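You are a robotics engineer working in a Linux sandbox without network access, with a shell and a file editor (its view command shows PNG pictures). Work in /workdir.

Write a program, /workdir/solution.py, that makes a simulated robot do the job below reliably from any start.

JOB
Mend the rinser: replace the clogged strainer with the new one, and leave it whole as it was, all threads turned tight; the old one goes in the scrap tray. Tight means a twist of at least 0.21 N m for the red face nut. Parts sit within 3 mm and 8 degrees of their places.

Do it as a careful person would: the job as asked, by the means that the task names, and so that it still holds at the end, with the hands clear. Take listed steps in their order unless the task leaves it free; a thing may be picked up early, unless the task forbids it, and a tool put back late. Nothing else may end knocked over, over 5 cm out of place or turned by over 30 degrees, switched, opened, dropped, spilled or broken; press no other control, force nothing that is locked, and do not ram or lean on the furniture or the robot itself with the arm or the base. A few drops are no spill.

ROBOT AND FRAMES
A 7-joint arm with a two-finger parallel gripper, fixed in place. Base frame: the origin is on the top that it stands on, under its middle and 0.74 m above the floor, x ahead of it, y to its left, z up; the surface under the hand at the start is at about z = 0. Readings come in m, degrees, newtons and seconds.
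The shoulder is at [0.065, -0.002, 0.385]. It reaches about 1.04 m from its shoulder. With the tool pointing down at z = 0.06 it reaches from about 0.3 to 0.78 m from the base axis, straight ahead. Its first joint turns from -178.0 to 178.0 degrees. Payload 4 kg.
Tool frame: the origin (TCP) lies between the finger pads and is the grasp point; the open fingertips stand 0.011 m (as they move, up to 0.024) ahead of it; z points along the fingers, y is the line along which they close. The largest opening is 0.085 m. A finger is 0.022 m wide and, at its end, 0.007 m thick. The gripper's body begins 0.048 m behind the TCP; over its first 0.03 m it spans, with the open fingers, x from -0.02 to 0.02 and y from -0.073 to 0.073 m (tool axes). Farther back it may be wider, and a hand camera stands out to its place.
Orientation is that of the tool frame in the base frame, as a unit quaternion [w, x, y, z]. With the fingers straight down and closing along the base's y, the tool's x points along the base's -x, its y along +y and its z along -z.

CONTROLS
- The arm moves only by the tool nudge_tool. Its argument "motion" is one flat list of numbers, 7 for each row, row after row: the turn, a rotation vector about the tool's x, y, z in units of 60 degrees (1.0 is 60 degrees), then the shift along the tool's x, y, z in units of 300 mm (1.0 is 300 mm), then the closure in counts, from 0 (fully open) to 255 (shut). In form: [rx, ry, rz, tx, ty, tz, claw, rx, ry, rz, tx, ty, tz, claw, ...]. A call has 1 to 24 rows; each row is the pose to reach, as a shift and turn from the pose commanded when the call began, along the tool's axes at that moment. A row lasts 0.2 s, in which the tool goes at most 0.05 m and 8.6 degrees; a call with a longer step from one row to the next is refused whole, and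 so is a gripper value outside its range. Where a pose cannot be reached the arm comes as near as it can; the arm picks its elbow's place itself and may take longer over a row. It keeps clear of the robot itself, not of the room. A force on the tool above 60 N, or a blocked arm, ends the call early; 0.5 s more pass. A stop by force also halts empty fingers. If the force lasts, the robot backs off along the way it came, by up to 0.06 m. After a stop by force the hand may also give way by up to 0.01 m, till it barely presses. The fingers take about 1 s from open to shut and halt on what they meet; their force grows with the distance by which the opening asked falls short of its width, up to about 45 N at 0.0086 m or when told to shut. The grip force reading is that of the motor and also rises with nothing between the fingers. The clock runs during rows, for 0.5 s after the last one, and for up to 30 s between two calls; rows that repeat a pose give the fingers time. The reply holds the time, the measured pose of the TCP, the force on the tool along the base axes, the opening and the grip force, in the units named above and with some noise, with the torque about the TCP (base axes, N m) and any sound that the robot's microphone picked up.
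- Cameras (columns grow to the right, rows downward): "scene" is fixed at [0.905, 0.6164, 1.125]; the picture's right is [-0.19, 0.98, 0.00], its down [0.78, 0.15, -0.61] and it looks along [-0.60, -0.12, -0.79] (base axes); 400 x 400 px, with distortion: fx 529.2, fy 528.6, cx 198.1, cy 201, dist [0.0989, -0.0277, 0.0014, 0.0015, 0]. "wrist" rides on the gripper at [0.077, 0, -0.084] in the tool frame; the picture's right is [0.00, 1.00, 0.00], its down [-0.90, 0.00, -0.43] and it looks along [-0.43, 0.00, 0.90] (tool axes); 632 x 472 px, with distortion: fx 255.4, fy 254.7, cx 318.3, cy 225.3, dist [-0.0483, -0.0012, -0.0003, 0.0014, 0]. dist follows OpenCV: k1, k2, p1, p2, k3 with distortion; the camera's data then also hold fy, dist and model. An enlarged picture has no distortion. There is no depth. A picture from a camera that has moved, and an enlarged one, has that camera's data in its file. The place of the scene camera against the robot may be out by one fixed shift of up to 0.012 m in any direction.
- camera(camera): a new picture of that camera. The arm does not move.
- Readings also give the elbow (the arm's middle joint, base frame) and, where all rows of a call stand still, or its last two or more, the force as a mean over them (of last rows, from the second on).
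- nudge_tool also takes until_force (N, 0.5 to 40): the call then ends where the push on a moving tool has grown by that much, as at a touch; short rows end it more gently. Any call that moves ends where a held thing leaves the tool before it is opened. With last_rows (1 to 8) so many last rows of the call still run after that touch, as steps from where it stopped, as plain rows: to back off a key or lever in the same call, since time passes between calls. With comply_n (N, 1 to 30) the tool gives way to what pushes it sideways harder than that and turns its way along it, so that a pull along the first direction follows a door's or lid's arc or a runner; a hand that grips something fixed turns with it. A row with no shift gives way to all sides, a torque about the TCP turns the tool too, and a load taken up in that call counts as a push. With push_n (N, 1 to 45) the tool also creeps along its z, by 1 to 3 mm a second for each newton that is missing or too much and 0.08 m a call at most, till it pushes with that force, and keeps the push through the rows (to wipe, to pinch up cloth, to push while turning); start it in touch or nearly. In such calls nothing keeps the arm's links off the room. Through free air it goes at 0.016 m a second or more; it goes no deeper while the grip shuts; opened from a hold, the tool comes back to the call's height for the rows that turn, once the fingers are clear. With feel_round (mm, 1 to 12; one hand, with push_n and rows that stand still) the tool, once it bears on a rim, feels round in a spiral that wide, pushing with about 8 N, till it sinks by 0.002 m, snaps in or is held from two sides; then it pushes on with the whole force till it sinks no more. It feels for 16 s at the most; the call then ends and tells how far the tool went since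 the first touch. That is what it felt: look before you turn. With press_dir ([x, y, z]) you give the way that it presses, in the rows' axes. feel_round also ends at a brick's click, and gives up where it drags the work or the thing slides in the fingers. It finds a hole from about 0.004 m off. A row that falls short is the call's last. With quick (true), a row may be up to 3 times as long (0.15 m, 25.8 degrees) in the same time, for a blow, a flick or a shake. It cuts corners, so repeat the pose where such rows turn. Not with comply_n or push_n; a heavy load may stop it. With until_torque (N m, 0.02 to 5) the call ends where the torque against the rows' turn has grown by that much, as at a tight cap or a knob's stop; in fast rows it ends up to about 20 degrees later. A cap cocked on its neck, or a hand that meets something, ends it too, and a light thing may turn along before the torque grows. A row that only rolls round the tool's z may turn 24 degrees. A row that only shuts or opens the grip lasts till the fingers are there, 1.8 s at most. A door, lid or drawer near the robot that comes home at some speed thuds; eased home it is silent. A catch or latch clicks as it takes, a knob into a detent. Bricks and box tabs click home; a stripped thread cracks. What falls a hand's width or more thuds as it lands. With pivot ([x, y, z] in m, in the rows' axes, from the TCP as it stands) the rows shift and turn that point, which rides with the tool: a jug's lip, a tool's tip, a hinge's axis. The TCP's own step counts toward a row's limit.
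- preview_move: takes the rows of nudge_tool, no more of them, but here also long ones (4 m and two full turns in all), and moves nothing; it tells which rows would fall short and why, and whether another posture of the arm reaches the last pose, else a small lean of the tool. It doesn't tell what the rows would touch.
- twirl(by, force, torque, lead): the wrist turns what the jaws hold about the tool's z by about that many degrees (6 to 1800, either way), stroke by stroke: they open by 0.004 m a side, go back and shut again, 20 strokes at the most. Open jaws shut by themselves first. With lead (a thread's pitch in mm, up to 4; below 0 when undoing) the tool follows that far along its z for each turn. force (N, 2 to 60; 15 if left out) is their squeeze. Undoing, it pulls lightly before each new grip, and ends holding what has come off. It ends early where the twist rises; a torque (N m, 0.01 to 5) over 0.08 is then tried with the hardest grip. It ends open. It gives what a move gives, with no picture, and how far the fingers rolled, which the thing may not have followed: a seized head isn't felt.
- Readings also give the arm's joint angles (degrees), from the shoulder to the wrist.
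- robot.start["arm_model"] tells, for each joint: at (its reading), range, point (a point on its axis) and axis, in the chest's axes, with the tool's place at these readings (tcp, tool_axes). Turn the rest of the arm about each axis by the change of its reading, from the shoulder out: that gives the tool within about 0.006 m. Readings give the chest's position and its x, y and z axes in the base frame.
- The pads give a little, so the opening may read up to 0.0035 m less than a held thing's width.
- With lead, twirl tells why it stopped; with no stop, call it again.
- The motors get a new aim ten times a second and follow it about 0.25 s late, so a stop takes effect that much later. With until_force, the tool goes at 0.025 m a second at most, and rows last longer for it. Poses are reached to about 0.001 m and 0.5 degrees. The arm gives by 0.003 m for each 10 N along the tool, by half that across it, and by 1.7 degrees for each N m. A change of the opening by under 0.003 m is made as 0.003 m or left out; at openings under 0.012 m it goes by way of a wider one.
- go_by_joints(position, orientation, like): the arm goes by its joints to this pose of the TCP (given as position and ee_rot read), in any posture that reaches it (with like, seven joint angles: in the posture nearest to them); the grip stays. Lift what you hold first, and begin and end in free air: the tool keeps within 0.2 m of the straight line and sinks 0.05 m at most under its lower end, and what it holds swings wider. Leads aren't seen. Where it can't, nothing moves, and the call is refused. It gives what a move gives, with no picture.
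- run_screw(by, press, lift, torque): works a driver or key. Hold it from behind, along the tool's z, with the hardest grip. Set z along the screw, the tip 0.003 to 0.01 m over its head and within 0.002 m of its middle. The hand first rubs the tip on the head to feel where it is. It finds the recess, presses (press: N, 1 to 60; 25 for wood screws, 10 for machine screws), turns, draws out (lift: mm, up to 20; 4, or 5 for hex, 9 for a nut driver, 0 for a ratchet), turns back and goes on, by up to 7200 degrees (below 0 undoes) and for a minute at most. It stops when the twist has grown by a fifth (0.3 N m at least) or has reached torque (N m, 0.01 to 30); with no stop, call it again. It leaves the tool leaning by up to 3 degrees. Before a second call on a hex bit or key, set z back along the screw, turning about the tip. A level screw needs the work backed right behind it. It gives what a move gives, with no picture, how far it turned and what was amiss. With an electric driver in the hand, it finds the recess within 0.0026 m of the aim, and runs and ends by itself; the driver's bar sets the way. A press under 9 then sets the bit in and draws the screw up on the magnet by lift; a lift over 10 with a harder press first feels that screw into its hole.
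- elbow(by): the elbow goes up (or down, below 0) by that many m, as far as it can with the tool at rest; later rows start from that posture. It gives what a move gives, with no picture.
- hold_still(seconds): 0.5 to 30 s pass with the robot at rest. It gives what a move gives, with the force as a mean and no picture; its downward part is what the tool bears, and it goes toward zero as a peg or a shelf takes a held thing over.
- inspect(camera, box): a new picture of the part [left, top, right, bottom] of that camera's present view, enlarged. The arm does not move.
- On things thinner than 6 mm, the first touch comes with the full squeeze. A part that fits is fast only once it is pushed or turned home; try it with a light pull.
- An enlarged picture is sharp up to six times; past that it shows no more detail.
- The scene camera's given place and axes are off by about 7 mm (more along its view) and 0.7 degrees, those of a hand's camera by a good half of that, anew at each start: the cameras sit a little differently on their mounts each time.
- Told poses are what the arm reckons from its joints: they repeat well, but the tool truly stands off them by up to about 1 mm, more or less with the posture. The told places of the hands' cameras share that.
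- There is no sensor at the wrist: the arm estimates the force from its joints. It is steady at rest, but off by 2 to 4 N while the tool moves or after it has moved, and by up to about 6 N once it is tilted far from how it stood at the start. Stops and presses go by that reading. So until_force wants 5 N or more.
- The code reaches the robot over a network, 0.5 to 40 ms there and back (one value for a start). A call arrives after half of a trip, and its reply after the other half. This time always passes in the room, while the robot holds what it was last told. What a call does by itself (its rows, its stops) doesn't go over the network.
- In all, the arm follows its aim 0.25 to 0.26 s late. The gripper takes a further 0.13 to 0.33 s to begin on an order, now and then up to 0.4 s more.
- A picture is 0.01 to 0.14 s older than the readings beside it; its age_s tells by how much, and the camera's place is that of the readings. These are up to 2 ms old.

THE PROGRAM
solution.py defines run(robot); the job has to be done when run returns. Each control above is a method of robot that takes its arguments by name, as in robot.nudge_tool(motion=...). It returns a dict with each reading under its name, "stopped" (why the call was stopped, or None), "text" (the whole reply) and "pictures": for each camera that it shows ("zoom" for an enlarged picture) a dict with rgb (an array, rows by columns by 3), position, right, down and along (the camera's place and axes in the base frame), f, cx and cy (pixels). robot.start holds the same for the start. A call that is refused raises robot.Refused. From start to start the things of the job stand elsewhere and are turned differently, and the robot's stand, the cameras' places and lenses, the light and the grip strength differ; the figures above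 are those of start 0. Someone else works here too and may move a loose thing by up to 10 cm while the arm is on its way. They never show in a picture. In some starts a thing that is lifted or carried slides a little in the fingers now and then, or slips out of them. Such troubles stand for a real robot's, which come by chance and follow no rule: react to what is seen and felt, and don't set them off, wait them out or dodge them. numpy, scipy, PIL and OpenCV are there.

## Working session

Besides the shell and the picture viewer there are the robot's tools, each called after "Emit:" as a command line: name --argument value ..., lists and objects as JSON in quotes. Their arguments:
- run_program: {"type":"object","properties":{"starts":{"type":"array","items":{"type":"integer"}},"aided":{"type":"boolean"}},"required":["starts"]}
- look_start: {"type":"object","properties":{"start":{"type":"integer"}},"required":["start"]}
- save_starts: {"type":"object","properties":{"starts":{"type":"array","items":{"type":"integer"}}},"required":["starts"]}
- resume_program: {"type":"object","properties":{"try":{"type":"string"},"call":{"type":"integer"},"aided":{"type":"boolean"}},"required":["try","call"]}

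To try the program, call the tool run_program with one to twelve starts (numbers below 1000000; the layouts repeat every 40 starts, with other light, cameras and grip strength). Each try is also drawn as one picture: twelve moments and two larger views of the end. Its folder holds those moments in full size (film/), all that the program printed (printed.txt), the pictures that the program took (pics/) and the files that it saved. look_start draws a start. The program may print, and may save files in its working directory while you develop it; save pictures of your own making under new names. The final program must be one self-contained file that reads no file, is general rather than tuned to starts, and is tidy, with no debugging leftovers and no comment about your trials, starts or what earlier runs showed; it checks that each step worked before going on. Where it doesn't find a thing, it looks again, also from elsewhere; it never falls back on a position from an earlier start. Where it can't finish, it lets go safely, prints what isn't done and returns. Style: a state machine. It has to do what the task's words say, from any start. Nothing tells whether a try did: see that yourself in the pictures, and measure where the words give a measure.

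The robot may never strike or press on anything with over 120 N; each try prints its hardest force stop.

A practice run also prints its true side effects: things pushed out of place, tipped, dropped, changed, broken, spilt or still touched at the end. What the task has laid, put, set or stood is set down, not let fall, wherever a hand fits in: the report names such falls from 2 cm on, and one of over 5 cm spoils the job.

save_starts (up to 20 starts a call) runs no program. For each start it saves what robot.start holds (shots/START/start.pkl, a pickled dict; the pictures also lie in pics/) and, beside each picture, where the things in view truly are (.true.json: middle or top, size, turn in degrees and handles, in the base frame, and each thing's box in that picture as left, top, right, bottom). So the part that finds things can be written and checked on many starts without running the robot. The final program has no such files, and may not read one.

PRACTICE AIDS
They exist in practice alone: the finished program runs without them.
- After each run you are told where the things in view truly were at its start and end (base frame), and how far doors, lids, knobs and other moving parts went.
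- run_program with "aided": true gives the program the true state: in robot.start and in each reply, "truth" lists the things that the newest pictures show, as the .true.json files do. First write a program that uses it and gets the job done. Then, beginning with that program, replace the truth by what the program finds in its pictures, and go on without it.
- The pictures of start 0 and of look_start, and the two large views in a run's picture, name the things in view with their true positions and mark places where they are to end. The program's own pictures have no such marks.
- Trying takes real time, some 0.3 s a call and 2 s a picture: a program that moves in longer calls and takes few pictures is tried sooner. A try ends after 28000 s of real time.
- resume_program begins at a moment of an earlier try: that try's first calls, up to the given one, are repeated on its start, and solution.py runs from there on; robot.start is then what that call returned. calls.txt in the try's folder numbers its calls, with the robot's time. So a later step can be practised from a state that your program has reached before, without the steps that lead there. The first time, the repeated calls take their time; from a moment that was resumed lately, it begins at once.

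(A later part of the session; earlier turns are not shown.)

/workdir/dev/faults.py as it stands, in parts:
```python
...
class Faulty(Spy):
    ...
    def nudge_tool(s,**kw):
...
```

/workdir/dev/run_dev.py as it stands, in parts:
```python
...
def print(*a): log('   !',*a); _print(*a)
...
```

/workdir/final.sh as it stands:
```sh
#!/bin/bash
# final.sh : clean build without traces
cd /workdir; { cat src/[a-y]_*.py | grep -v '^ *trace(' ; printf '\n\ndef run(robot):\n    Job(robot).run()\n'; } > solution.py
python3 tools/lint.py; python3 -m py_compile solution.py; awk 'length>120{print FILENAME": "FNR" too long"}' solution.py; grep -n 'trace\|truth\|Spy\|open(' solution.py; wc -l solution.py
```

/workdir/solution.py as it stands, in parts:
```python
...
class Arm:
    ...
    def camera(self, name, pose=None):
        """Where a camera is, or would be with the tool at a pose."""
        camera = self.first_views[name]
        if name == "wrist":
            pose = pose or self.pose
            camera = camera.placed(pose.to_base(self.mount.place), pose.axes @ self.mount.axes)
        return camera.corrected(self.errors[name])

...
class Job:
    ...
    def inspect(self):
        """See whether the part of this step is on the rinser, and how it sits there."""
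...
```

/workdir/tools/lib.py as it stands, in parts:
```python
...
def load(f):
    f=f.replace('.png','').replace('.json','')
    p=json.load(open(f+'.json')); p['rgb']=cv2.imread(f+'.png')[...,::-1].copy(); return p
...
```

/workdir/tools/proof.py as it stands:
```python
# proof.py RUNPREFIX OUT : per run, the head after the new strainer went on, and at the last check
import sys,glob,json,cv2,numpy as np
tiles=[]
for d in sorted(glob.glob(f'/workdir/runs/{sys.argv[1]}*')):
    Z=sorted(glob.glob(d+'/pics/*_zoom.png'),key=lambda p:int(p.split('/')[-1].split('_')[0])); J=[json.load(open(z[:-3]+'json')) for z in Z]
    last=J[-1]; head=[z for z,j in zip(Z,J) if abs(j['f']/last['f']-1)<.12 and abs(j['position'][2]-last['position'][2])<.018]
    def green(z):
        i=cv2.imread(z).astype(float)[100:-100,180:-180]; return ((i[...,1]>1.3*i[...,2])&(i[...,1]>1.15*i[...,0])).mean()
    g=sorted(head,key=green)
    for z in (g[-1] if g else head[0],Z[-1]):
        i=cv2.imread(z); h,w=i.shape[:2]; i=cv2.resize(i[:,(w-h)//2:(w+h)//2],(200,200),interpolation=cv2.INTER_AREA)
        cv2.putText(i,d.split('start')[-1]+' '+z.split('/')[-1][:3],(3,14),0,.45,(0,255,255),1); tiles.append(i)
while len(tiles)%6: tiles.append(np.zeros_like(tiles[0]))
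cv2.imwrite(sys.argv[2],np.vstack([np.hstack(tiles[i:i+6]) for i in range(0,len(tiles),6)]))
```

View /workdir/runs/051_start36/film.png

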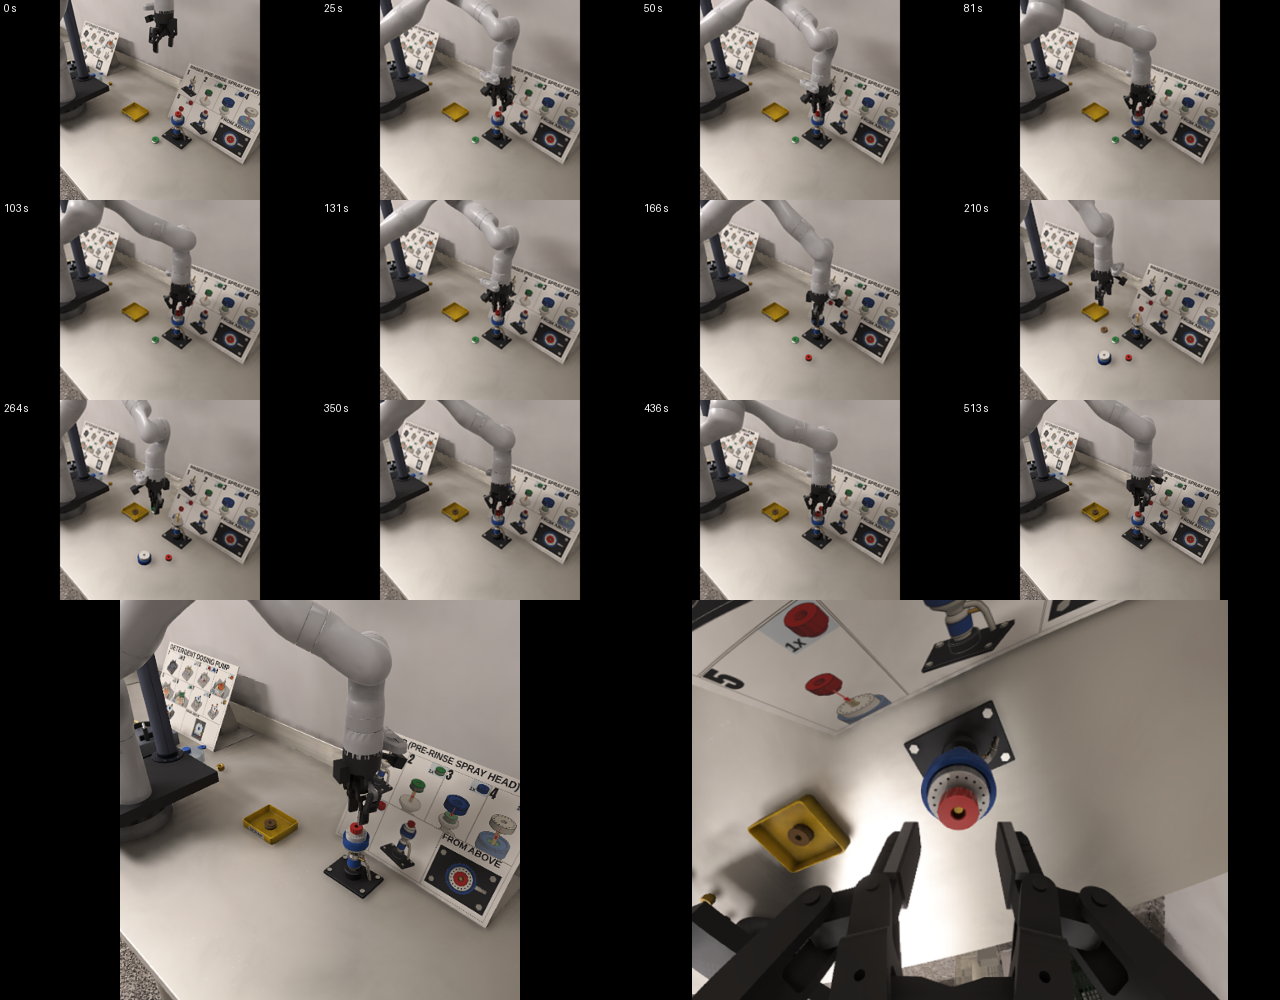

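```bash
cd /workdir && for s in 32 25 36; do echo == $s; grep -n -B3 -A4 "> twist" runs/051_start$s/log.txt | cut -c1-200; grep "BREAK" runs/051_start$s/log.txt; done; grep " pic" runs/051_start36/log.txt | cut -c1-100 | awk '{print $1,$2,$3,$4,length($0)}' | tr '\n' ';'; python3 -c "
import json,glob
print(json.load(open(sorted(glob.glob('shots/32/**/*.true.json',recursive=True))[0])))" | cut -c1-1200
```

```text
== 32
317-#269 nudge2  t=438.1 [0.5501 0.3412 0.1637] sp=57 ln=[0.1 0.1] F=[-0.8, 0.7, 0.0] Tz=0.47 op=0.0276 gf=34 j3=-17 j7=46  
318-#270 nudge2  t=439.0 [0.5501 0.34   0.1635] sp=51 ln=[-0.  -0.2] F=[0.0, -0.1, -0.4] Tz=0.45 op=0.0276 gf=35 j3=-16 j7=42  
319-#271 nudge1  t=440.3 [0.5501 0.3401 0.1635] sp=50 ln=[ 0.1 -0.2] F=[-0.7, -0.1, -0.4] Tz=-0.04 op=0.0416 gf=0 j3=-16 j7=41  
320:   > twist 0.37 0.13087829279825502 [0.53 0.44 0.26 0.12 0.19 0.27 0.36 0.36 0.32 0.3  0.2  0.32 0.47 0.45] -0.040288056791481286 0.1358
321-   > CHECK 
322-#272 nudge2  t=441.2 [0.5502 0.34   0.2002] sp=50 ln=[ 0.1 -0.2] F=[-1.6, 0.4, -0.7] Tz=-0.07 op=0.0416 gf=0 j3=-16 j7=41  
323-#273 nudge1  t=442.7 [0.5502 0.3402 0.1999] sp=50 ln=[ 0.1 -0.2] F=[-1.5, 0.4, -0.8] Tz=-0.07 op=0.0853 gf=0 j3=-16 j7=41  
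324-#274 pic39 inspect wrist new[0.551,0.34,0.112]/0 bum[0.55,0.34,0.115]/0 spr[0.55,0.339,0.129]/0 fac[0.55,0.34,0.144]/0 clo[0.269,0.327,0.011]/0
   > BREAK 0.26 [0.31, 0.36, 0.58, 0.35, 0.26, 0.34, 0.22, 0.2, 0.13, -0.1, 0.03, 0.03, -0.04, 0.03, 0.04, -0.01] -0.02
== 25
324-#274 nudge2  t=454.6 [0.5507 0.341  0.1619] sp=56 ln=[ 0. -0.] F=[2.0, -0.1, -4.9] Tz=0.15 op=0.0277 gf=35 j3=-12 j7=48  
325-#275 nudge2  t=455.6 [0.5508 0.3407 0.1619] sp=51 ln=[ 0.2 -0. ] F=[3.7, 1.5, -8.0] Tz=0.14 op=0.0272 gf=34 j3=-11 j7=44  
326-#276 nudge1  t=458.1 [0.5506 0.3409 0.1596] sp=50 ln=[ 0.2 -0. ] F=[0.3, -1.3, -1.2] Tz=-0.06 op=0.042 gf=0 j3=-11 j7=44  
327:   > twist 0.54 -0.2969010603005269 [0.18 0.4  0.33 0.14 0.16 0.09 0.06 0.44 0.34 0.39 0.33 0.28 0.15 0.14] -0.060334469358803766 0.1357
328-   > CHECK 
329-#277 nudge2  t=459.0 [0.5504 0.3406 0.2004] sp=50 ln=[ 0.2 -0. ] F=[0.8, -1.0, -2.7] Tz=-0.08 op=0.042 gf=0 j3=-11 j7=44  
330-#278 nudge1  t=460.8 [0.5502 0.3403 0.1994] sp=50 ln=[ 0.2 -0. ] F=[0.5, -0.7, -1.6] Tz=-0.03 op=0.0851 gf=0 j3=-11 j7=44  
331-#279 pic40 inspect wrist new[0.55,0.339,0.112]/0 bum[0.55,0.34,0.115]/0 spr[0.55,0.34,0.129]/0 fac[0.55,0.34,0.144]/0 clo[0.268,0.33,0.011]/0
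   > BREAK 0.08 [0.64, 0.16, 0.14, 0.18, 0.33, 0.19, 0.28, 0.07, 0.0, 0.09, 0.08, 0.27, 0.1, 0.13, 0.09, 0.07] -0.0
== 36
361-#301 nudge2  t=479.0 [0.601  0.2398 0.1638] sp=56 ln=[0.1 0.1] F=[1.3, 3.2, 0.0] Tz=0.58 op=0.0273 gf=35 j3=-29 j7=39  
362-#302 nudge2  t=479.9 [0.601  0.2398 0.1638] sp=51 ln=[0.3 0. ] F=[-0.5, 1.5, 1.8] Tz=0.6 op=0.0275 gf=35 j3=-28 j7=34  
363-#303 nudge1  t=482.0 [0.6009 0.2397 0.1635] sp=51 ln=[0.3 0. ] F=[0.2, 2.7, 1.8] Tz=0.06 op=0.0424 gf=0 j3=-28 j7=34  
364:   > twist 0.46 0.09009553990539951 [0.51 0.27 0.16 0.23 0.31 0.43 0.66 0.53 0.41 0.22 0.26 0.14 0.58 0.6 ] 0.059564860607686045 0.1358
365-   > CHECK 
366-#304 nudge2  t=482.9 [0.6008 0.2394 0.2003] sp=51 ln=[ 0.2 -0. ] F=[-0.1, 1.4, 0.1] Tz=0.01 op=0.0424 gf=0 j3=-30 j7=34  
367-#305 nudge1  t=484.4 [0.601  0.2394 0.2005] sp=51 ln=[0.3 0. ] F=[-0.2, 1.6, 0.1] Tz=0.02 op=0.0848 gf=0 j3=-30 j7=34  
368-#306 pic49 inspect wrist 
   > BREAK 0.2 [0.05, 0.36, 0.14, 0.42, 0.08, -0.07, -0.02, 0.15, 0.12, -0.02, -0.02, -0.02, 0.11, 0.03, -0.04, 0.08] -0.0
#3 pic1 camera wrist 100;#6 pic2 camera wrist 100;#7 pic3 inspect wrist 100;#10 pic4 camera wrist 100;#11 pic5 inspect wrist 100;#14 pic6 camera wrist 100;#15 pic7 inspect wrist 100;#18 pic8 camera wrist 100;#19 pic9 inspect wrist 100;#22 pic10 camera wrist 100;#23 pic11 inspect wrist 100;#26 pic12 camera wrist 100;#27 pic13 inspect wrist 100;#84 pic14 camera wrist 100;#86 pic15 inspect wrist 100;#101 pic16 camera wrist 100;#103 pic17 inspect wrist 100;#121 pic18 inspect wrist 100;#123 pic19 camera wrist 100;#126 pic20 camera wrist 100;#127 pic21 inspect wrist 100;#130 pic22 camera wrist 100;#131 pic23 inspect wrist 100;#134 pic24 camera wrist 100;#135 pic25 inspect wrist 100;#138 pic26 inspect wrist 100;#141 pic27 inspect wrist 100;#147 pic28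 camera wrist 100;#149 pic29 inspect wrist 100;#156 pic30 camera wrist 24;#160 pic31 inspect wrist 25;#163 pic32 inspect wrist 25;#170 pic33 inspect wrist 25;#171 pic34 inspect wrist 25;#175 pic35 inspect wrist 25;#183 pic36 inspect wrist 25;#186 pic37 inspect wrist 25;#189 pic38 inspect wrist 25;#196 pic39 inspect wrist 25;#197 pic40 inspect wrist 25;#201 pic41 inspect wrist 25;#210 pic42 inspect wrist 25;#212 pic43 inspect wrist 25;#215 pic44 inspect wrist 25;#218 pic45 inspect wrist 25;#226 pic46 inspect wrist 25;#227 pic47 inspect wrist 25;#231 pic48 inspect wrist 25;#306 pic49 inspect wrist 25;#309 pic50 camera wrist 24;{'time_s': 0.0, 'things': [{'name': 'new strainer', 'centre': [0.617, 0.205, 0.007], 'size': [0.034, 0.034, 0.014], 'yaw': -176.0, 'tilt': 0, 'foot_top_z': [0.0, 0.014], 'box': [190, 308, 207, 326]}, {'name': 'blue bumper ring', 'centre': [0.55, 0.34, 0.116], 'size': [0.058, 0.058, 0.021], 'yaw': 0.0, 'tilt': 0, 'foot_top_z': [0.105, 0.126], 'box': [217, 223, 244, 244]}, {'name': 'white spray face', 'centre': [0.55, 0.34, 0.129], 'size': [0.045, 0.045, 0.013], 'yaw': 0.0, 'tilt': 0, 'foot_top_z': [0.123, 0.136], 'box': [220, 219, 241, 235]}, {'name': 'red face nut', 'centre': [0.55, 0.34, 0.144], 'size': [0.028, 0.028, 0.017], 'yaw': 0.0, 'tilt': 0, 'foot_top_z': [0.136, 0.153], 'box': [224, 214, 237, 227]}, {'name': 'scrap tray', 'top': [0.27, 0.33, 0.004], 'size': [0.114, 0.094], 'yaw': 0.0}, {'name': 'scrap tray', 'centre': [0.27, 0.33, 0.013], 'size': [0.12, 0.1, 0.025], 'yaw': 0.0, 'tilt': 0, 'foot_top_z': [0.0, 0.025], 'box': [130, 191, 185, 231]}, {'name': 'leaflet', 'centre': [0.635, 0.542, 0.133], 'size': [0.42, 0.193, 0.265], 'yaw': -8.0, 'tilt': 0, 'foot_top_z': [0.0, 0.265], 'box': [236, 112, 402, 339]}]}
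```

```bash
cd /workdir && cat > dev/probe2.py <<'E'
import numpy as np, json
from scipy.spatial.transform import Rotation as R
def run(robot):
    def twist(r):
        w,x,y,z=r['ee_rot']; return float(-np.dot(r['ft_torque'],R.from_quat([x,y,z,w]).as_matrix()[:,2]))
    def yaw():
        r=robot.inspect(camera='wrist',box=[260,250,380,340])
        t=[t for t in r['truth'] if t['name']=='red face nut']
        return t[0]['yaw'] if t else None
    out=[]
    def step(tag,rows):
        r=robot.nudge_tool(motion=rows); out.append((tag,r['clock'],round(twist(r),3),yaw(),r['opening']))
    robot.nudge_tool(motion=[0,0,0,0,0,0,120]); robot.camera(camera='wrist')
    step('free',[0,0,0,0,0,0.018/.3,120, 0,0,0,0,0,0.0366/.3,120])
    for cyc,sign in enumerate((-1,1,-1,1,-1,1,-1,1)):
        step('free',[0,0,0,0,0,0,120]); step('grip',[0,0,0,0,0,0,255])
        for i in range(14 if sign<0 else 15):
            step('loosen' if sign<0 else 'tighten',[0,0,sign*2/60,0,0,0,255, 0,0,sign*4/60,0,0,0,255])
        step('free',[0,0,0,0,0,0,120])
    json.dump(out,open('probe.json','w'))
E
cp dev/probe2.py solution.py
```

```text
(no output)
```

Emit:
resume_program --try "051_start32" --call 273 --aided true

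```text
start 32: the program ran to its end; ended at 588 s after 284 calls; force stops 0; side effects: none; picture: runs/052_start32/film.png
truly, at the start (base frame, m): new strainer middle [0.617, 0.205, 0.007], turned -176.0 degrees; blue bumper ring middle [0.55, 0.34, 0.116], turned 0.0 degrees; white spray face middle [0.55, 0.34, 0.129], turned 0.0 degrees; red face nut middle [0.55, 0.34, 0.144], turned 0.0 degrees; scrap tray top [0.27, 0.33, 0.004], turned 0.0 degrees; scrap tray middle [0.27, 0.33, 0.013], turned 0.0 degrees; leaflet middle [0.635, 0.542, 0.133], turned -8.0 degrees
truly, at the end (base frame, m): blue bumper ring middle [0.55, 0.34, 0.115], turned 0.0 degrees; white spray face middle [0.55, 0.339, 0.129], turned 0.0 degrees; red face nut middle [0.55, 0.34, 0.144], turned 21.0 degrees; clogged strainer middle [0.269, 0.327, 0.011], turned 22.0 degrees; scrap tray top [0.27, 0.33, 0.004], turned 0.0 degrees; leaflet middle [0.635, 0.542, 0.133], turned -8.0 degrees; scrap tray middle [0.27, 0.33, 0.013], turned 0.0 degrees
```

Emit:
resume_program --try "051_start8035" --call 287 --aided true

```text
start 8035: the program ran to its end; ended at 587 s after 284 calls; force stops 0; side effects: none; picture: runs/053_start8035/film.png
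truly, at the start (base frame, m): new strainer middle [0.129, 0.501, 0.007], turned 154.0 degrees; blue bumper ring middle [0.219, 0.629, 0.116], turned 45.0 degrees; white spray face middle [0.219, 0.629, 0.129], turned 45.0 degrees; red face nut middle [0.219, 0.629, 0.144], turned 45.0 degrees; scrap tray top [0.028, 0.424, 0.004], turned 45.0 degrees; scrap tray middle [0.028, 0.424, 0.013], turned 45.0 degrees
truly, at the end (base frame, m): blue bumper ring middle [0.219, 0.63, 0.115], turned 44.0 degrees; white spray face middle [0.219, 0.63, 0.129], turned 44.0 degrees; red face nut middle [0.219, 0.629, 0.144], turned -4.0 degrees; clogged strainer middle [0.029, 0.422, 0.011], turned 78.0 degrees; scrap tray top [0.028, 0.424, 0.004], turned 45.0 degrees; leaflet middle [0.166, 0.808, 0.133], turned 40.0 degrees; scrap tray middle [0.028, 0.424, 0.013], turned 45.0 degrees
```

```bash
cd /workdir && ./final.sh; grep -n -A4 "> CHECK" runs/051_start8035/log.txt | cut -c1-170; ls runs/05[23]*
```

```text
unused local __init__ part
1529 solution.py
336:   > CHECK 
337-#286 nudge2  t=446.3 [0.2188 0.6288 0.2008] sp=51 ln=[0.3 0.4] F=[-1.4, 0.5, -1.1] Tz=0.05 op=0.0423 gf=0 j3=-31 j7=37  
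338-#287 nudge1  t=447.8 [0.219  0.6288 0.2006] sp=51 ln=[0.2 0.3] F=[-1.1, 0.7, -0.6] Tz=0.02 op=0.0853 gf=0 j3=-31 j7=37  
339-#288 pic39 inspect wrist new[0.219,0.63,0.112]/0 bum[0.219,0.63,0.115]/0 spr[0.219,0.63,0.129]/0 fac[0.219,0.629,0.144]/0 clo[0.029,0.422,0.011]/0
340-   > seat face nut <[ 0.1 -0.2 -0.3] [-0. -0.] q0.94>
runs/052_start32:
calls.txt
film
film.png
pics
printed.txt
probe.json
solution.py

runs/053_start8035:
calls.txt
film
film.png
pics
printed.txt
probe.json
solution.py
```

```bash
cd /workdir && python3 - <<'E'
import json,numpy as np,cv2
tiles=[]
for d in ('052_start32','053_start8035'):
    o=json.load(open(f'runs/{d}/probe.json')); print(d,'nut yaw at the end of the job',o[0][3])
    img=np.full((420,620,3),255,np.uint8); y0=o[0][3]
    X=lambda a:int(150+(a-y0)*7); Y=lambda t:int(210-t*280)
    cv2.line(img,(0,Y(0)),(620,Y(0)),(0,0,0)); cv2.line(img,(X(y0),0),(X(y0),420),(0,0,0))
    for t in(.21,-.21): cv2.line(img,(0,Y(t)),(620,Y(t)),(0,160,0))
    for tag,c,t,a,op in o:
        if a is not None: cv2.circle(img,(X(a),Y(t)),3,{'tighten':(0,0,255),'loosen':(255,0,0)}.get(tag,(150,150,150)),-1)
    cv2.putText(img,d+': twist vs true angle (7 px/deg)',(200,20),0,.5,(0,0,0)); tiles.append(img)
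    line=''
    for tag,c,t,a,op in o:
        if tag=='grip': print(line); line=''
        line+=f' {tag[0]}{a:.0f}:{t:.2f}'
    print(line)
cv2.imwrite('/tmp/tw.png',np.hstack(tiles))
E
```

```text
052_start32 nut yaw at the end of the job 20.0
 f20:0.08 f20:0.02
 g20:-0.14 l21:-0.21 l21:-0.31 l21:-0.45 l23:-0.58 l27:-0.35 l31:-0.19 l34:-0.30 l39:-0.19 l43:-0.11 l47:-0.13 l51:-0.08 l55:-0.07 l59:-0.15 l63:0.00 f63:-0.02 f63:-0.01
 g63:-0.05 t59:0.10 t55:0.03 t51:0.05 t48:0.18 t44:0.15 t40:0.05 t37:0.21 t34:0.25 t31:0.44 t28:0.47 t26:0.65 t23:0.59 t21:0.54 t21:0.51 t21:0.40 f21:-0.01 f21:-0.01
 g21:-0.21 l21:-0.27 l21:-0.21 l21:-0.16 l22:-0.30 l23:-0.53 l27:-0.22 l31:-0.22 l35:-0.10 l39:-0.16 l43:-0.07 l47:-0.10 l51:-0.14 l55:-0.11 l59:-0.13 f59:-0.06 f59:-0.06
 g59:-0.07 t55:0.06 t52:0.09 t48:0.24 t44:0.24 t40:0.16 t37:0.33 t34:0.38 t31:0.33 t28:0.62 t26:0.59 t23:0.64 t23:0.55 t22:0.46 t22:0.40 t22:0.32 f22:0.06 f22:0.06
 g22:-0.03 l22:-0.28 l22:-0.24 l23:-0.06 l23:-0.07 l23:-0.36 l24:-0.52 l27:-0.49 l32:-0.27 l35:-0.28 l39:-0.23 l43:-0.14 l48:-0.10 l51:0.00 l56:0.08 f56:0.07 f56:0.07
 g56:0.07 t52:0.14 t48:0.28 t44:0.16 t41:0.19 t37:0.30 t34:0.40 t31:0.41 t28:0.40 t26:0.50 t23:0.51 t22:0.49 t21:0.26 t21:0.27 t21:0.21 t21:0.17 f21:0.03 f21:0.03
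 g21:0.16 l21:-0.31 l22:-0.33 l22:-0.17 l22:-0.19 l22:-0.16 l22:-0.41 l24:-0.45 l27:-0.34 l31:-0.33 l35:-0.23 l39:-0.09 l44:-0.09 l47:-0.07 l51:-0.02 f52:0.06 f52:0.07
 g52:0.01 t48:0.28 t44:0.30 t41:0.39 t37:0.39 t34:0.44 t31:0.49 t28:0.49 t25:0.42 t23:0.47 t21:0.42 t21:0.46 t21:0.36 t21:0.33 t21:0.24 t21:0.10 f21:-0.02
053_start8035 nut yaw at the end of the job -5.0
 f-5:0.00 f-5:0.04
 g-5:0.15 l-5:-0.38 l-4:-0.44 l0:-0.23 l3:-0.36 l7:-0.24 l11:-0.29 l15:-0.03 l19:-0.19 l24:-0.05 l28:-0.15 l32:-0.19 l36:-0.18 l40:-0.08 l44:0.19 f44:0.21 f44:0.22
 g44:0.24 t40:0.24 t36:0.06 t32:0.18 t29:0.18 t25:0.03 t21:0.05 t17:0.24 t14:0.38 t11:0.52 t8:0.51 t5:0.52 t2:0.34 t-1:0.57 t-3:0.49 t-4:0.42 f-4:0.02 f-4:0.02
 g-4:-0.01 l-4:-0.20 l-3:-0.31 l-3:-0.36 l0:-0.17 l4:-0.33 l8:-0.34 l12:-0.29 l16:-0.05 l20:0.07 l24:0.03 l28:-0.05 l32:-0.12 l37:-0.05 l41:-0.16 f41:-0.10 f41:-0.10
 g41:-0.07 t37:0.07 t33:0.28 t29:0.22 t25:0.17 t21:-0.01 t18:0.40 t14:0.28 t11:0.25 t8:0.53 t5:0.29 t2:0.42 t0:0.47 t-3:0.55 t-4:0.36 t-4:0.26 f-4:0.06 f-4:0.07
 g-4:0.23 l-4:-0.31 l-4:-0.23 l-3:-0.25 l-3:-0.23 l1:-0.29 l4:-0.21 l9:-0.27 l12:-0.17 l17:-0.18 l20:-0.29 l25:-0.07 l29:-0.06 l33:-0.05 l37:-0.12 f37:-0.11 f37:-0.11
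 g37:-0.17 t33:0.09 t29:0.11 t25:-0.19 t21:0.18 t17:0.36 t14:0.10 t11:0.11 t8:0.41 t5:0.41 t2:0.48 t0:0.54 t-3:0.71 t-3:0.52 t-4:0.22 t-4:0.36 f-4:0.01 f-4:0.02
 g-4:-0.22 l-4:-0.43 l-3:-0.39 l-3:-0.10 l-3:-0.18 l-3:-0.59 l1:-0.18 l4:-0.22 l9:-0.41 l13:-0.37 l17:-0.15 l20:-0.11 l25:0.00 l29:-0.17 l33:-0.07 f33:0.01 f33:0.01
 g33:-0.07 t29:0.17 t25:0.12 t21:0.15 t18:0.30 t14:0.27 t11:0.19 t8:0.51 t5:0.37 t2:0.34 t0:0.50 t-3:0.49 t-3:0.55 t-4:0.54 t-4:0.26 t-4:0.22 f-4:-0.07
```

View /tmp/tw.png

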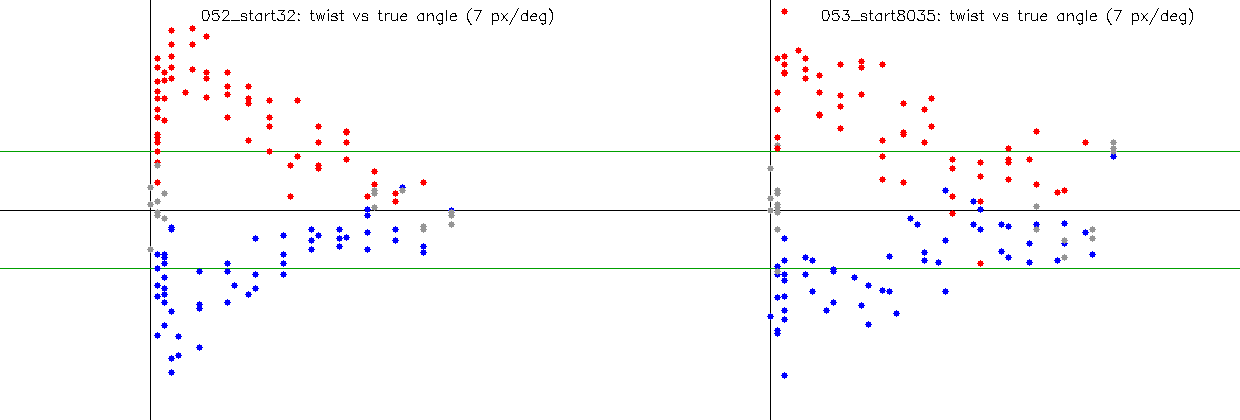

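```bash
cd /workdir && diff /tmp/final_v2.py solution.py; cp solution.py /tmp/final_v3.py; cp solution.py dev/final_v3.py; grep -n "trace\|truth\|Spy\|open(" solution.py; ls runs | grep -c "start9[0-9][0-9][0-9]$"
```

```text
1468c1468,1471
<         """Turn the nut on slowly and let go; tell whether two readings showed the twist that is asked for."""
---
>         """Turn the nut on slowly, as far as the pads take it, and let go; tell whether the twist was high enough.
> 
>         The pads slip from rib to rib, so the higher half of the readings counts. The reading's zero drifts, so it is
>         taken both before and after."""
1471,1472c1474,1475
<         idle, twists = arm.twist, []
<         while len(twists) < 14 and sum(twist > idle + 1.5 * TIGHT for twist in twists) < 2:
---
>         before, twists = arm.twist, []
>         for _ in range(14):
1476c1479,1480
<         return sorted(twists)[-2] - arm.twist > TIGHT
---
>         twist = np.mean(sorted(twists)[len(twists) // 2:]) - (before + arm.twist) / 2
>         return twist > TIGHT
0
```

Emit:
run_program --starts '[9002,9005,9007,9010,9014,9017,9020,9023,9027,9030,9034,9038]'

```text
start 9002: the program ran to its end; ended at 482 s after 306 calls; force stops 0; side effects: none; picture: runs/054_start9002/film.png
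truly, at the start (base frame, m): new strainer middle [0.007, -0.457, 0.007], turned -23.0 degrees; blue bumper ring middle [0.113, -0.523, 0.116], turned 135.0 degrees; white spray face middle [0.113, -0.523, 0.129], turned 135.0 degrees; red face nut middle [0.113, -0.523, 0.144], turned 135.0 degrees; scrap tray top [0.318, -0.714, 0.004], turned 135.0 degrees; leaflet middle [0.029, -0.7, 0.133], turned 141.0 degrees
truly, at the end (base frame, m): blue bumper ring middle [0.112, -0.524, 0.115], turned 117.0 degrees; white spray face middle [0.113, -0.524, 0.129], turned 115.0 degrees; red face nut middle [0.113, -0.523, 0.144], turned 77.0 degrees; clogged strainer middle [0.317, -0.714, 0.011], turned 125.0 degrees; scrap tray top [0.319, -0.714, 0.004], turned 135.0 degrees; scrap tray middle [0.319, -0.714, 0.013], turned 135.0 degrees; leaflet middle [0.029, -0.7, 0.133], turned 141.0 degrees
the bumper ring slipped out; looking for it
the rinser is mended

start 9005: the program ran to its end; ended at 459 s after 297 calls; force stops 0; side effects: none; picture: runs/054_start9005/film.png
truly, at the start (base frame, m): new strainer middle [0.183, 0.705, 0.007], turned 158.0 degrees; blue bumper ring middle [0.219, 0.629, 0.116], turned 45.0 degrees; white spray face middle [0.219, 0.629, 0.129], turned 45.0 degrees; red face nut middle [0.219, 0.629, 0.144], turned 45.0 degrees; scrap tray top [0.028, 0.424, 0.004], turned 45.0 degrees; scrap tray middle [0.028, 0.424, 0.013], turned 45.0 degrees
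truly, at the end (base frame, m): blue bumper ring middle [0.22, 0.629, 0.115], turned 44.0 degrees; white spray face middle [0.22, 0.629, 0.129], turned 45.0 degrees; red face nut middle [0.219, 0.629, 0.144], turned -99.0 degrees; clogged strainer middle [0.03, 0.423, 0.011], turned 78.0 degrees; scrap tray top [0.028, 0.424, 0.004], turned 45.0 degrees; scrap tray middle [0.028, 0.424, 0.013], turned 45.0 degrees; brass thumb nut middle [-0.179, 0.16, 0.009], turned 45.0 degrees; brass thumb nut middle [-0.229, 0.202, 0.009], turned 45.0 degrees; brass thumb nut middle [-0.279, 0.244, 0.009], turned 45.0 degrees; leaflet middle [0.077, 0.797, 0.133], turned 47.0 degrees
the rinser is mended

start 9007: the program ran to its end; ended at 468 s after 306 calls; force stops 0; side effects: none; picture: runs/054_start9007/film.png
truly, at the start (base frame, m): new strainer middle [0.386, 0.709, 0.007], turned 89.0 degrees; blue bumper ring middle [0.254, 0.594, 0.116], turned 45.0 degrees; white spray face middle [0.254, 0.594, 0.129], turned 45.0 degrees; red face nut middle [0.254, 0.594, 0.144], turned 45.0 degrees; scrap tray top [0.064, 0.389, 0.004], turned 45.0 degrees; scrap tray middle [0.064, 0.389, 0.013], turned 45.0 degrees; leaflet middle [0.148, 0.771, 0.133], turned 45.0 degrees
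truly, at the end (base frame, m): blue bumper ring middle [0.255, 0.595, 0.115], turned 45.0 degrees; white spray face middle [0.254, 0.594, 0.129], turned 45.0 degrees; red face nut middle [0.254, 0.594, 0.144], turned -13.0 degrees; clogged strainer middle [0.062, 0.389, 0.011], turned 78.0 degrees; scrap tray top [0.064, 0.389, 0.004], turned 45.0 degrees; scrap tray middle [0.064, 0.389, 0.013], turned 45.0 degrees; brass thumb nut middle [-0.194, 0.167, 0.009], turned 45.0 degrees; brass thumb nut middle [-0.244, 0.209, 0.009], turned 45.0 degrees
the rinser is mended

start 9010: the program ran to its end; ended at 452 s after 277 calls; force stops 0; side effects: none; picture: runs/054_start9010/film.png
truly, at the start (base frame, m): new strainer middle [0.726, 0.12, 0.007], turned -17.0 degrees; blue bumper ring middle [0.6, 0.34, 0.116], turned 0.0 degrees; white spray face middle [0.6, 0.34, 0.129], turned 0.0 degrees; red face nut middle [0.6, 0.34, 0.144], turned 0.0 degrees; scrap tray top [0.32, 0.33, 0.004], turned 0.0 degrees; scrap tray middle [0.32, 0.33, 0.013], turned 0.0 degrees; leaflet middle [0.567, 0.5, 0.133], turned 2.0 degrees
truly, at the end (base frame, m): blue bumper ring middle [0.6, 0.339, 0.115], turned -1.0 degrees; white spray face middle [0.6, 0.339, 0.129], turned -2.0 degrees; red face nut middle [0.6, 0.34, 0.144], turned -67.0 degrees; clogged strainer middle [0.319, 0.328, 0.011], turned 20.0 degrees; scrap tray top [0.32, 0.33, 0.004], turned 0.0 degrees; scrap tray middle [0.32, 0.33, 0.013], turned 0.0 degrees; leaflet middle [0.567, 0.5, 0.133], turned 2.0 degrees; brass thumb nut middle [-0.013, 0.29, 0.009], turned 0.0 degrees; brass thumb nut middle [-0.019, 0.355, 0.009], turned 0.0 degrees; brass thumb nut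 middle [-0.025, 0.42, 0.009], turned 0.0 degrees
the rinser is mended

start 9014: the program ran to its end; ended at 444 s after 276 calls; force stops 0; side effects: none; picture: runs/054_start9014/film.png
truly, at the start (base frame, m): new strainer middle [0.114, 0.547, 0.007], turned 151.0 degrees; blue bumper ring middle [0.219, 0.629, 0.116], turned 45.0 degrees; white spray face middle [0.219, 0.629, 0.129], turned 45.0 degrees; red face nut middle [0.219, 0.629, 0.144], turned 45.0 degrees; scrap tray top [0.028, 0.424, 0.004], turned 45.0 degrees; scrap tray middle [0.028, 0.424, 0.013], turned 45.0 degrees; leaflet middle [-0.021, 0.703, 0.133], turned 50.0 degrees; brass thumb nut middle [-0.279, 0.244, 0.009], turned 45.0 degrees; brass thumb nut middle [-0.229, 0.202, 0.009], turned 45.0 degrees; brass thumb nut middle [-0.179, 0.16, 0.009], turned 45.0 degrees
truly, at the end (base frame, m): blue bumper ring middle [0.219, 0.629, 0.115], turned 44.0 degrees; white spray face middle [0.219, 0.629, 0.129], turned 44.0 degrees; red face nut middle [0.219, 0.629, 0.144], turned -112.0 degrees; clogged strainer middle [0.027, 0.424, 0.011], turned 79.0 degrees; scrap tray top [0.028, 0.424, 0.004], turned 45.0 degrees; scrap tray middle [0.028, 0.424, 0.013], turned 45.0 degrees; leaflet middle [-0.021, 0.703, 0.133], turned 50.0 degrees; brass thumb nut middle [-0.179, 0.16, 0.009], turned 45.0 degrees; brass thumb nut middle [-0.229, 0.202, 0.009], turned 45.0 degrees; brass thumb nut middle [-0.279, 0.244, 0.009], turned 45.0 degrees
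the rinser is mended

start 9017: the program ran to its end; ended at 432 s after 276 calls; force stops 0; side effects: none; picture: runs/054_start9017/film.png
truly, at the start (base frame, m): new strainer middle [0.306, 0.598, 0.007], turned 28.0 degrees; blue bumper ring middle [0.184, 0.665, 0.116], turned 45.0 degrees; white spray face middle [0.184, 0.665, 0.129], turned 45.0 degrees; red face nut middle [0.184, 0.665, 0.144], turned 45.0 degrees; scrap tray top [-0.007, 0.46, 0.004], turned 45.0 degrees; scrap tray middle [-0.007, 0.46, 0.013], turned 45.0 degrees
truly, at the end (base frame, m): blue bumper ring middle [0.184, 0.665, 0.115], turned 45.0 degrees; white spray face middle [0.184, 0.665, 0.129], turned 45.0 degrees; red face nut middle [0.184, 0.665, 0.144], turned 72.0 degrees; clogged strainer middle [-0.005, 0.458, 0.011], turned 63.0 degrees; scrap tray top [-0.007, 0.46, 0.004], turned 45.0 degrees; scrap tray middle [-0.007, 0.46, 0.013], turned 45.0 degrees; brass thumb nut middle [-0.214, 0.196, 0.009], turned 45.0 degrees; brass thumb nut middle [-0.265, 0.238, 0.009], turned 45.0 degrees; brass thumb nut middle [-0.315, 0.279, 0.009], turned 45.0 degrees; leaflet middle [0.086, 0.817, 0.133], turned 40.0 degrees
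the rinser is mended

start 9020: the program ran to its end; ended at 493 s after 304 calls; force stops 0; side effects: none; picture: runs/054_start9020/film.png
truly, at the start (base frame, m): new strainer middle [0.39, 0.679, 0.007], turned 39.0 degrees; blue bumper ring middle [0.184, 0.665, 0.116], turned 45.0 degrees; white spray face middle [0.184, 0.665, 0.129], turned 45.0 degrees; red face nut middle [0.184, 0.665, 0.144], turned 45.0 degrees; scrap tray top [-0.007, 0.46, 0.004], turned 45.0 degrees; scrap tray middle [-0.007, 0.46, 0.013], turned 45.0 degrees
truly, at the end (base frame, m): blue bumper ring middle [0.183, 0.665, 0.115], turned 46.0 degrees; white spray face middle [0.184, 0.665, 0.129], turned 46.0 degrees; red face nut middle [0.184, 0.665, 0.144], turned 66.0 degrees; clogged strainer middle [-0.007, 0.457, 0.011], turned 64.0 degrees; scrap tray top [-0.007, 0.46, 0.004], turned 45.0 degrees; scrap tray middle [-0.007, 0.46, 0.013], turned 45.0 degrees; leaflet middle [0.051, 0.772, 0.133], turned 46.0 degrees; brass thumb nut middle [-0.214, 0.196, 0.009], turned 45.0 degrees; brass thumb nut middle [-0.265, 0.238, 0.009], turned 45.0 degrees; brass thumb nut middle [-0.315, 0.279, 0.009], turned 45.0 degrees
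pick_up: the fingers didn't meet the new strainer
the rinser is mended

start 9023: the program ran to its end; ended at 436 s after 276 calls; force stops 0; side effects: none; picture: runs/054_start9023/film.png
truly, at the start (base frame, m): new strainer middle [0.365, -0.142, 0.007], turned 12.0 degrees; blue bumper ring middle [0.523, 0.042, 0.116], turned -135.0 degrees; white spray face middle [0.523, 0.042, 0.129], turned -135.0 degrees; red face nut middle [0.523, 0.042, 0.144], turned -135.0 degrees; scrap tray top [0.714, 0.247, 0.004], turned -135.0 degrees; scrap tray middle [0.714, 0.247, 0.013], turned -135.0 degrees; leaflet middle [0.605, -0.171, 0.133], turned -126.0 degrees
truly, at the end (base frame, m): blue bumper ring middle [0.524, 0.042, 0.115], turned -135.0 degrees; white spray face middle [0.524, 0.042, 0.129], turned -135.0 degrees; red face nut middle [0.523, 0.042, 0.144], turned 92.0 degrees; clogged strainer middle [0.713, 0.248, 0.011], turned -149.0 degrees; scrap tray top [0.714, 0.247, 0.004], turned -135.0 degrees; scrap tray middle [0.714, 0.247, 0.013], turned -135.0 degrees
the rinser is mended

start 9027: the program ran to its end; ended at 435 s after 276 calls; force stops 0; side effects: none; picture: runs/054_start9027/film.png
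truly, at the start (base frame, m): new strainer middle [0.357, 0.535, 0.007], turned -8.0 degrees; blue bumper ring middle [0.184, 0.665, 0.116], turned 45.0 degrees; white spray face middle [0.184, 0.665, 0.129], turned 45.0 degrees; red face nut middle [0.184, 0.665, 0.144], turned 45.0 degrees; scrap tray top [-0.007, 0.46, 0.004], turned 45.0 degrees; scrap tray middle [-0.007, 0.46, 0.013], turned 45.0 degrees
truly, at the end (base frame, m): blue bumper ring middle [0.184, 0.665, 0.115], turned 46.0 degrees; white spray face middle [0.184, 0.665, 0.129], turned 45.0 degrees; red face nut middle [0.184, 0.665, 0.144], turned 69.0 degrees; clogged strainer middle [-0.007, 0.458, 0.011], turned 48.0 degrees; scrap tray top [-0.007, 0.46, 0.004], turned 45.0 degrees; scrap tray middle [-0.007, 0.46, 0.013], turned 45.0 degrees; brass thumb nut middle [-0.214, 0.196, 0.009], turned 45.0 degrees; brass thumb nut middle [-0.265, 0.238, 0.009], turned 45.0 degrees; leaflet middle [0.029, 0.813, 0.133], turned 51.0 degrees; brass thumb nut middle [-0.315, 0.279, 0.009], turned 45.0 degrees
the rinser is mended

start 9030: the program ran to its end; ended at 436 s after 277 calls; force stops 0; side effects: none; picture: runs/054_start9030/film.png
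truly, at the start (base frame, m): new strainer middle [0.517, -0.16, 0.007], turned 44.0 degrees; blue bumper ring middle [0.523, 0.042, 0.116], turned -135.0 degrees; white spray face middle [0.523, 0.042, 0.129], turned -135.0 degrees; red face nut middle [0.523, 0.042, 0.144], turned -135.0 degrees; scrap tray top [0.714, 0.247, 0.004], turned -135.0 degrees
truly, at the end (base frame, m): blue bumper ring middle [0.523, 0.042, 0.115], turned -139.0 degrees; white spray face middle [0.523, 0.042, 0.129], turned -138.0 degrees; red face nut middle [0.523, 0.042, 0.144], turned 92.0 degrees; clogged strainer middle [0.713, 0.248, 0.011], turned -149.0 degrees; scrap tray top [0.714, 0.247, 0.004], turned -135.0 degrees; scrap tray middle [0.714, 0.247, 0.013], turned -135.0 degrees; leaflet middle [0.757, -0.017, 0.133], turned -137.0 degrees
the rinser is mended

start 9034: the program ran to its end; ended at 442 s after 278 calls; force stops 0; side effects: none; picture: runs/054_start9034/film.png
truly, at the start (base frame, m): new strainer middle [0.391, 0.741, 0.007], turned 20.0 degrees; blue bumper ring middle [0.219, 0.629, 0.116], turned 45.0 degrees; white spray face middle [0.219, 0.629, 0.129], turned 45.0 degrees; red face nut middle [0.219, 0.629, 0.144], turned 45.0 degrees; scrap tray top [0.028, 0.424, 0.004], turned 45.0 degrees
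truly, at the end (base frame, m): blue bumper ring middle [0.22, 0.629, 0.115], turned 42.0 degrees; white spray face middle [0.219, 0.629, 0.129], turned 42.0 degrees; red face nut middle [0.219, 0.629, 0.144], turned -17.0 degrees; clogged strainer middle [0.029, 0.423, 0.011], turned 78.0 degrees; scrap tray top [0.028, 0.424, 0.004], turned 45.0 degrees; scrap tray middle [0.028, 0.424, 0.013], turned 45.0 degrees; leaflet middle [0.016, 0.746, 0.133], turned 45.0 degrees; brass thumb nut middle [-0.179, 0.16, 0.009], turned 45.0 degrees; brass thumb nut middle [-0.229, 0.202, 0.009], turned 45.0 degrees; brass thumb nut middle [-0.279, 0.244, 0.009], turned 45.0 degrees
the rinser is mended

start 9038: the program ran to its end; ended at 452 s after 276 calls; force stops 0; side effects: none; picture: runs/054_start9038/film.png
truly, at the start (base frame, m): new strainer middle [0.371, 0.67, 0.007], turned -88.0 degrees; blue bumper ring middle [0.219, 0.629, 0.116], turned 45.0 degrees; white spray face middle [0.219, 0.629, 0.129], turned 45.0 degrees; red face nut middle [0.219, 0.629, 0.144], turned 45.0 degrees; scrap tray top [0.028, 0.424, 0.004], turned 45.0 degrees
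truly, at the end (base frame, m): blue bumper ring middle [0.219, 0.629, 0.115], turned 44.0 degrees; white spray face middle [0.219, 0.629, 0.129], turned 45.0 degrees; red face nut middle [0.219, 0.629, 0.144], turned 69.0 degrees; clogged strainer middle [0.027, 0.425, 0.011], turned 79.0 degrees; scrap tray top [0.028, 0.424, 0.004], turned 45.0 degrees; scrap tray middle [0.028, 0.424, 0.013], turned 45.0 degrees; brass thumb nut middle [-0.179, 0.16, 0.009], turned 45.0 degrees; brass thumb nut middle [-0.229, 0.202, 0.009], turned 45.0 degrees; brass thumb nut middle [-0.279, 0.244, 0.009], turned 45.0 degrees
the rinser is mended
```

```bash
cd /workdir && python3 tools/proof.py 054 /tmp/proof.png; cmp solution.py /tmp/final_v3.py && echo same
```

```text
same
```

View /tmp/proof.png

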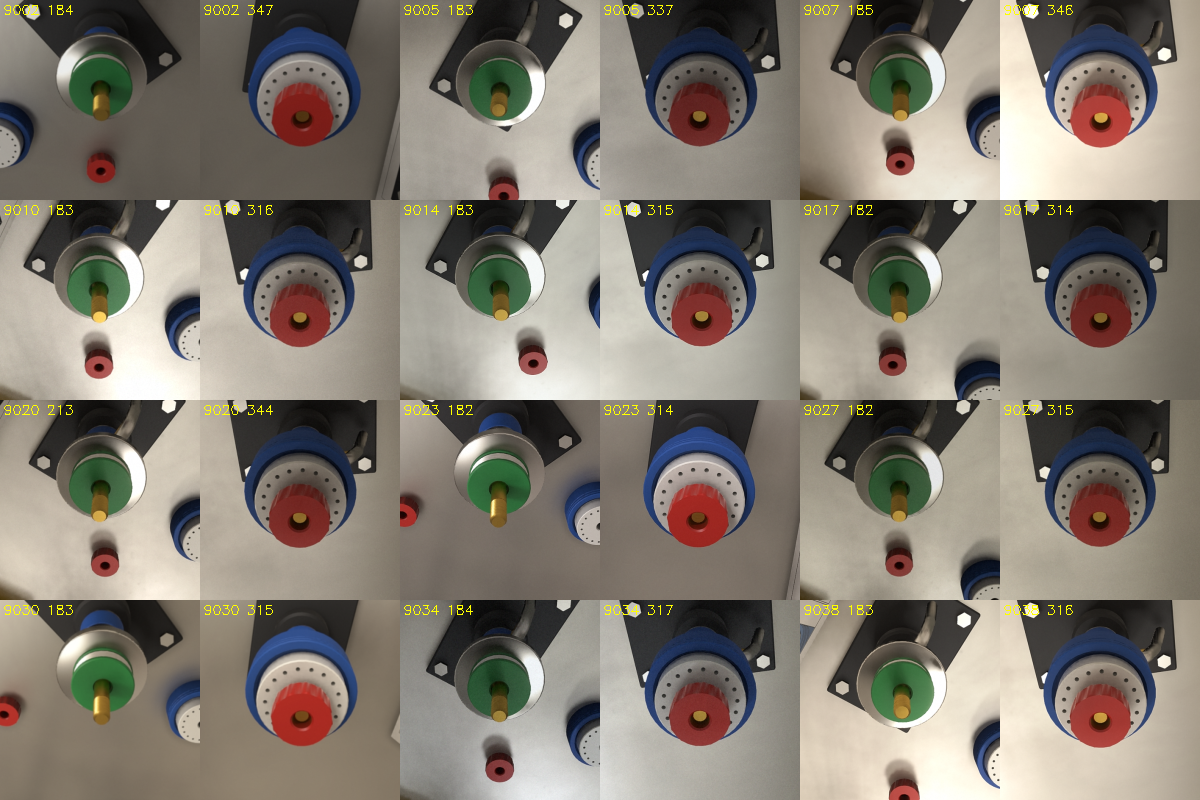

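View /workdir/runs/054_start9002/film.png

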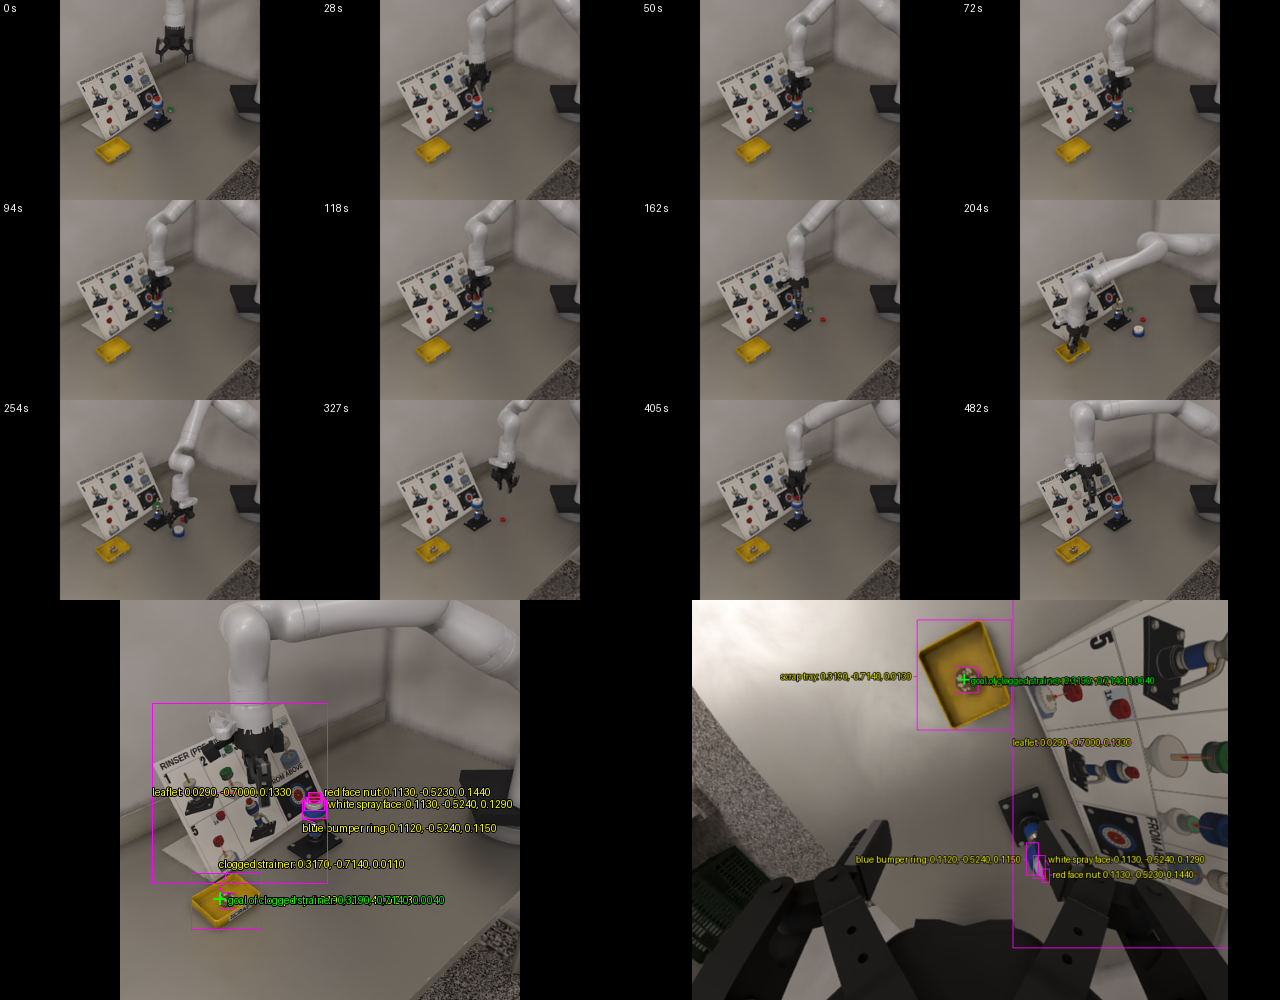

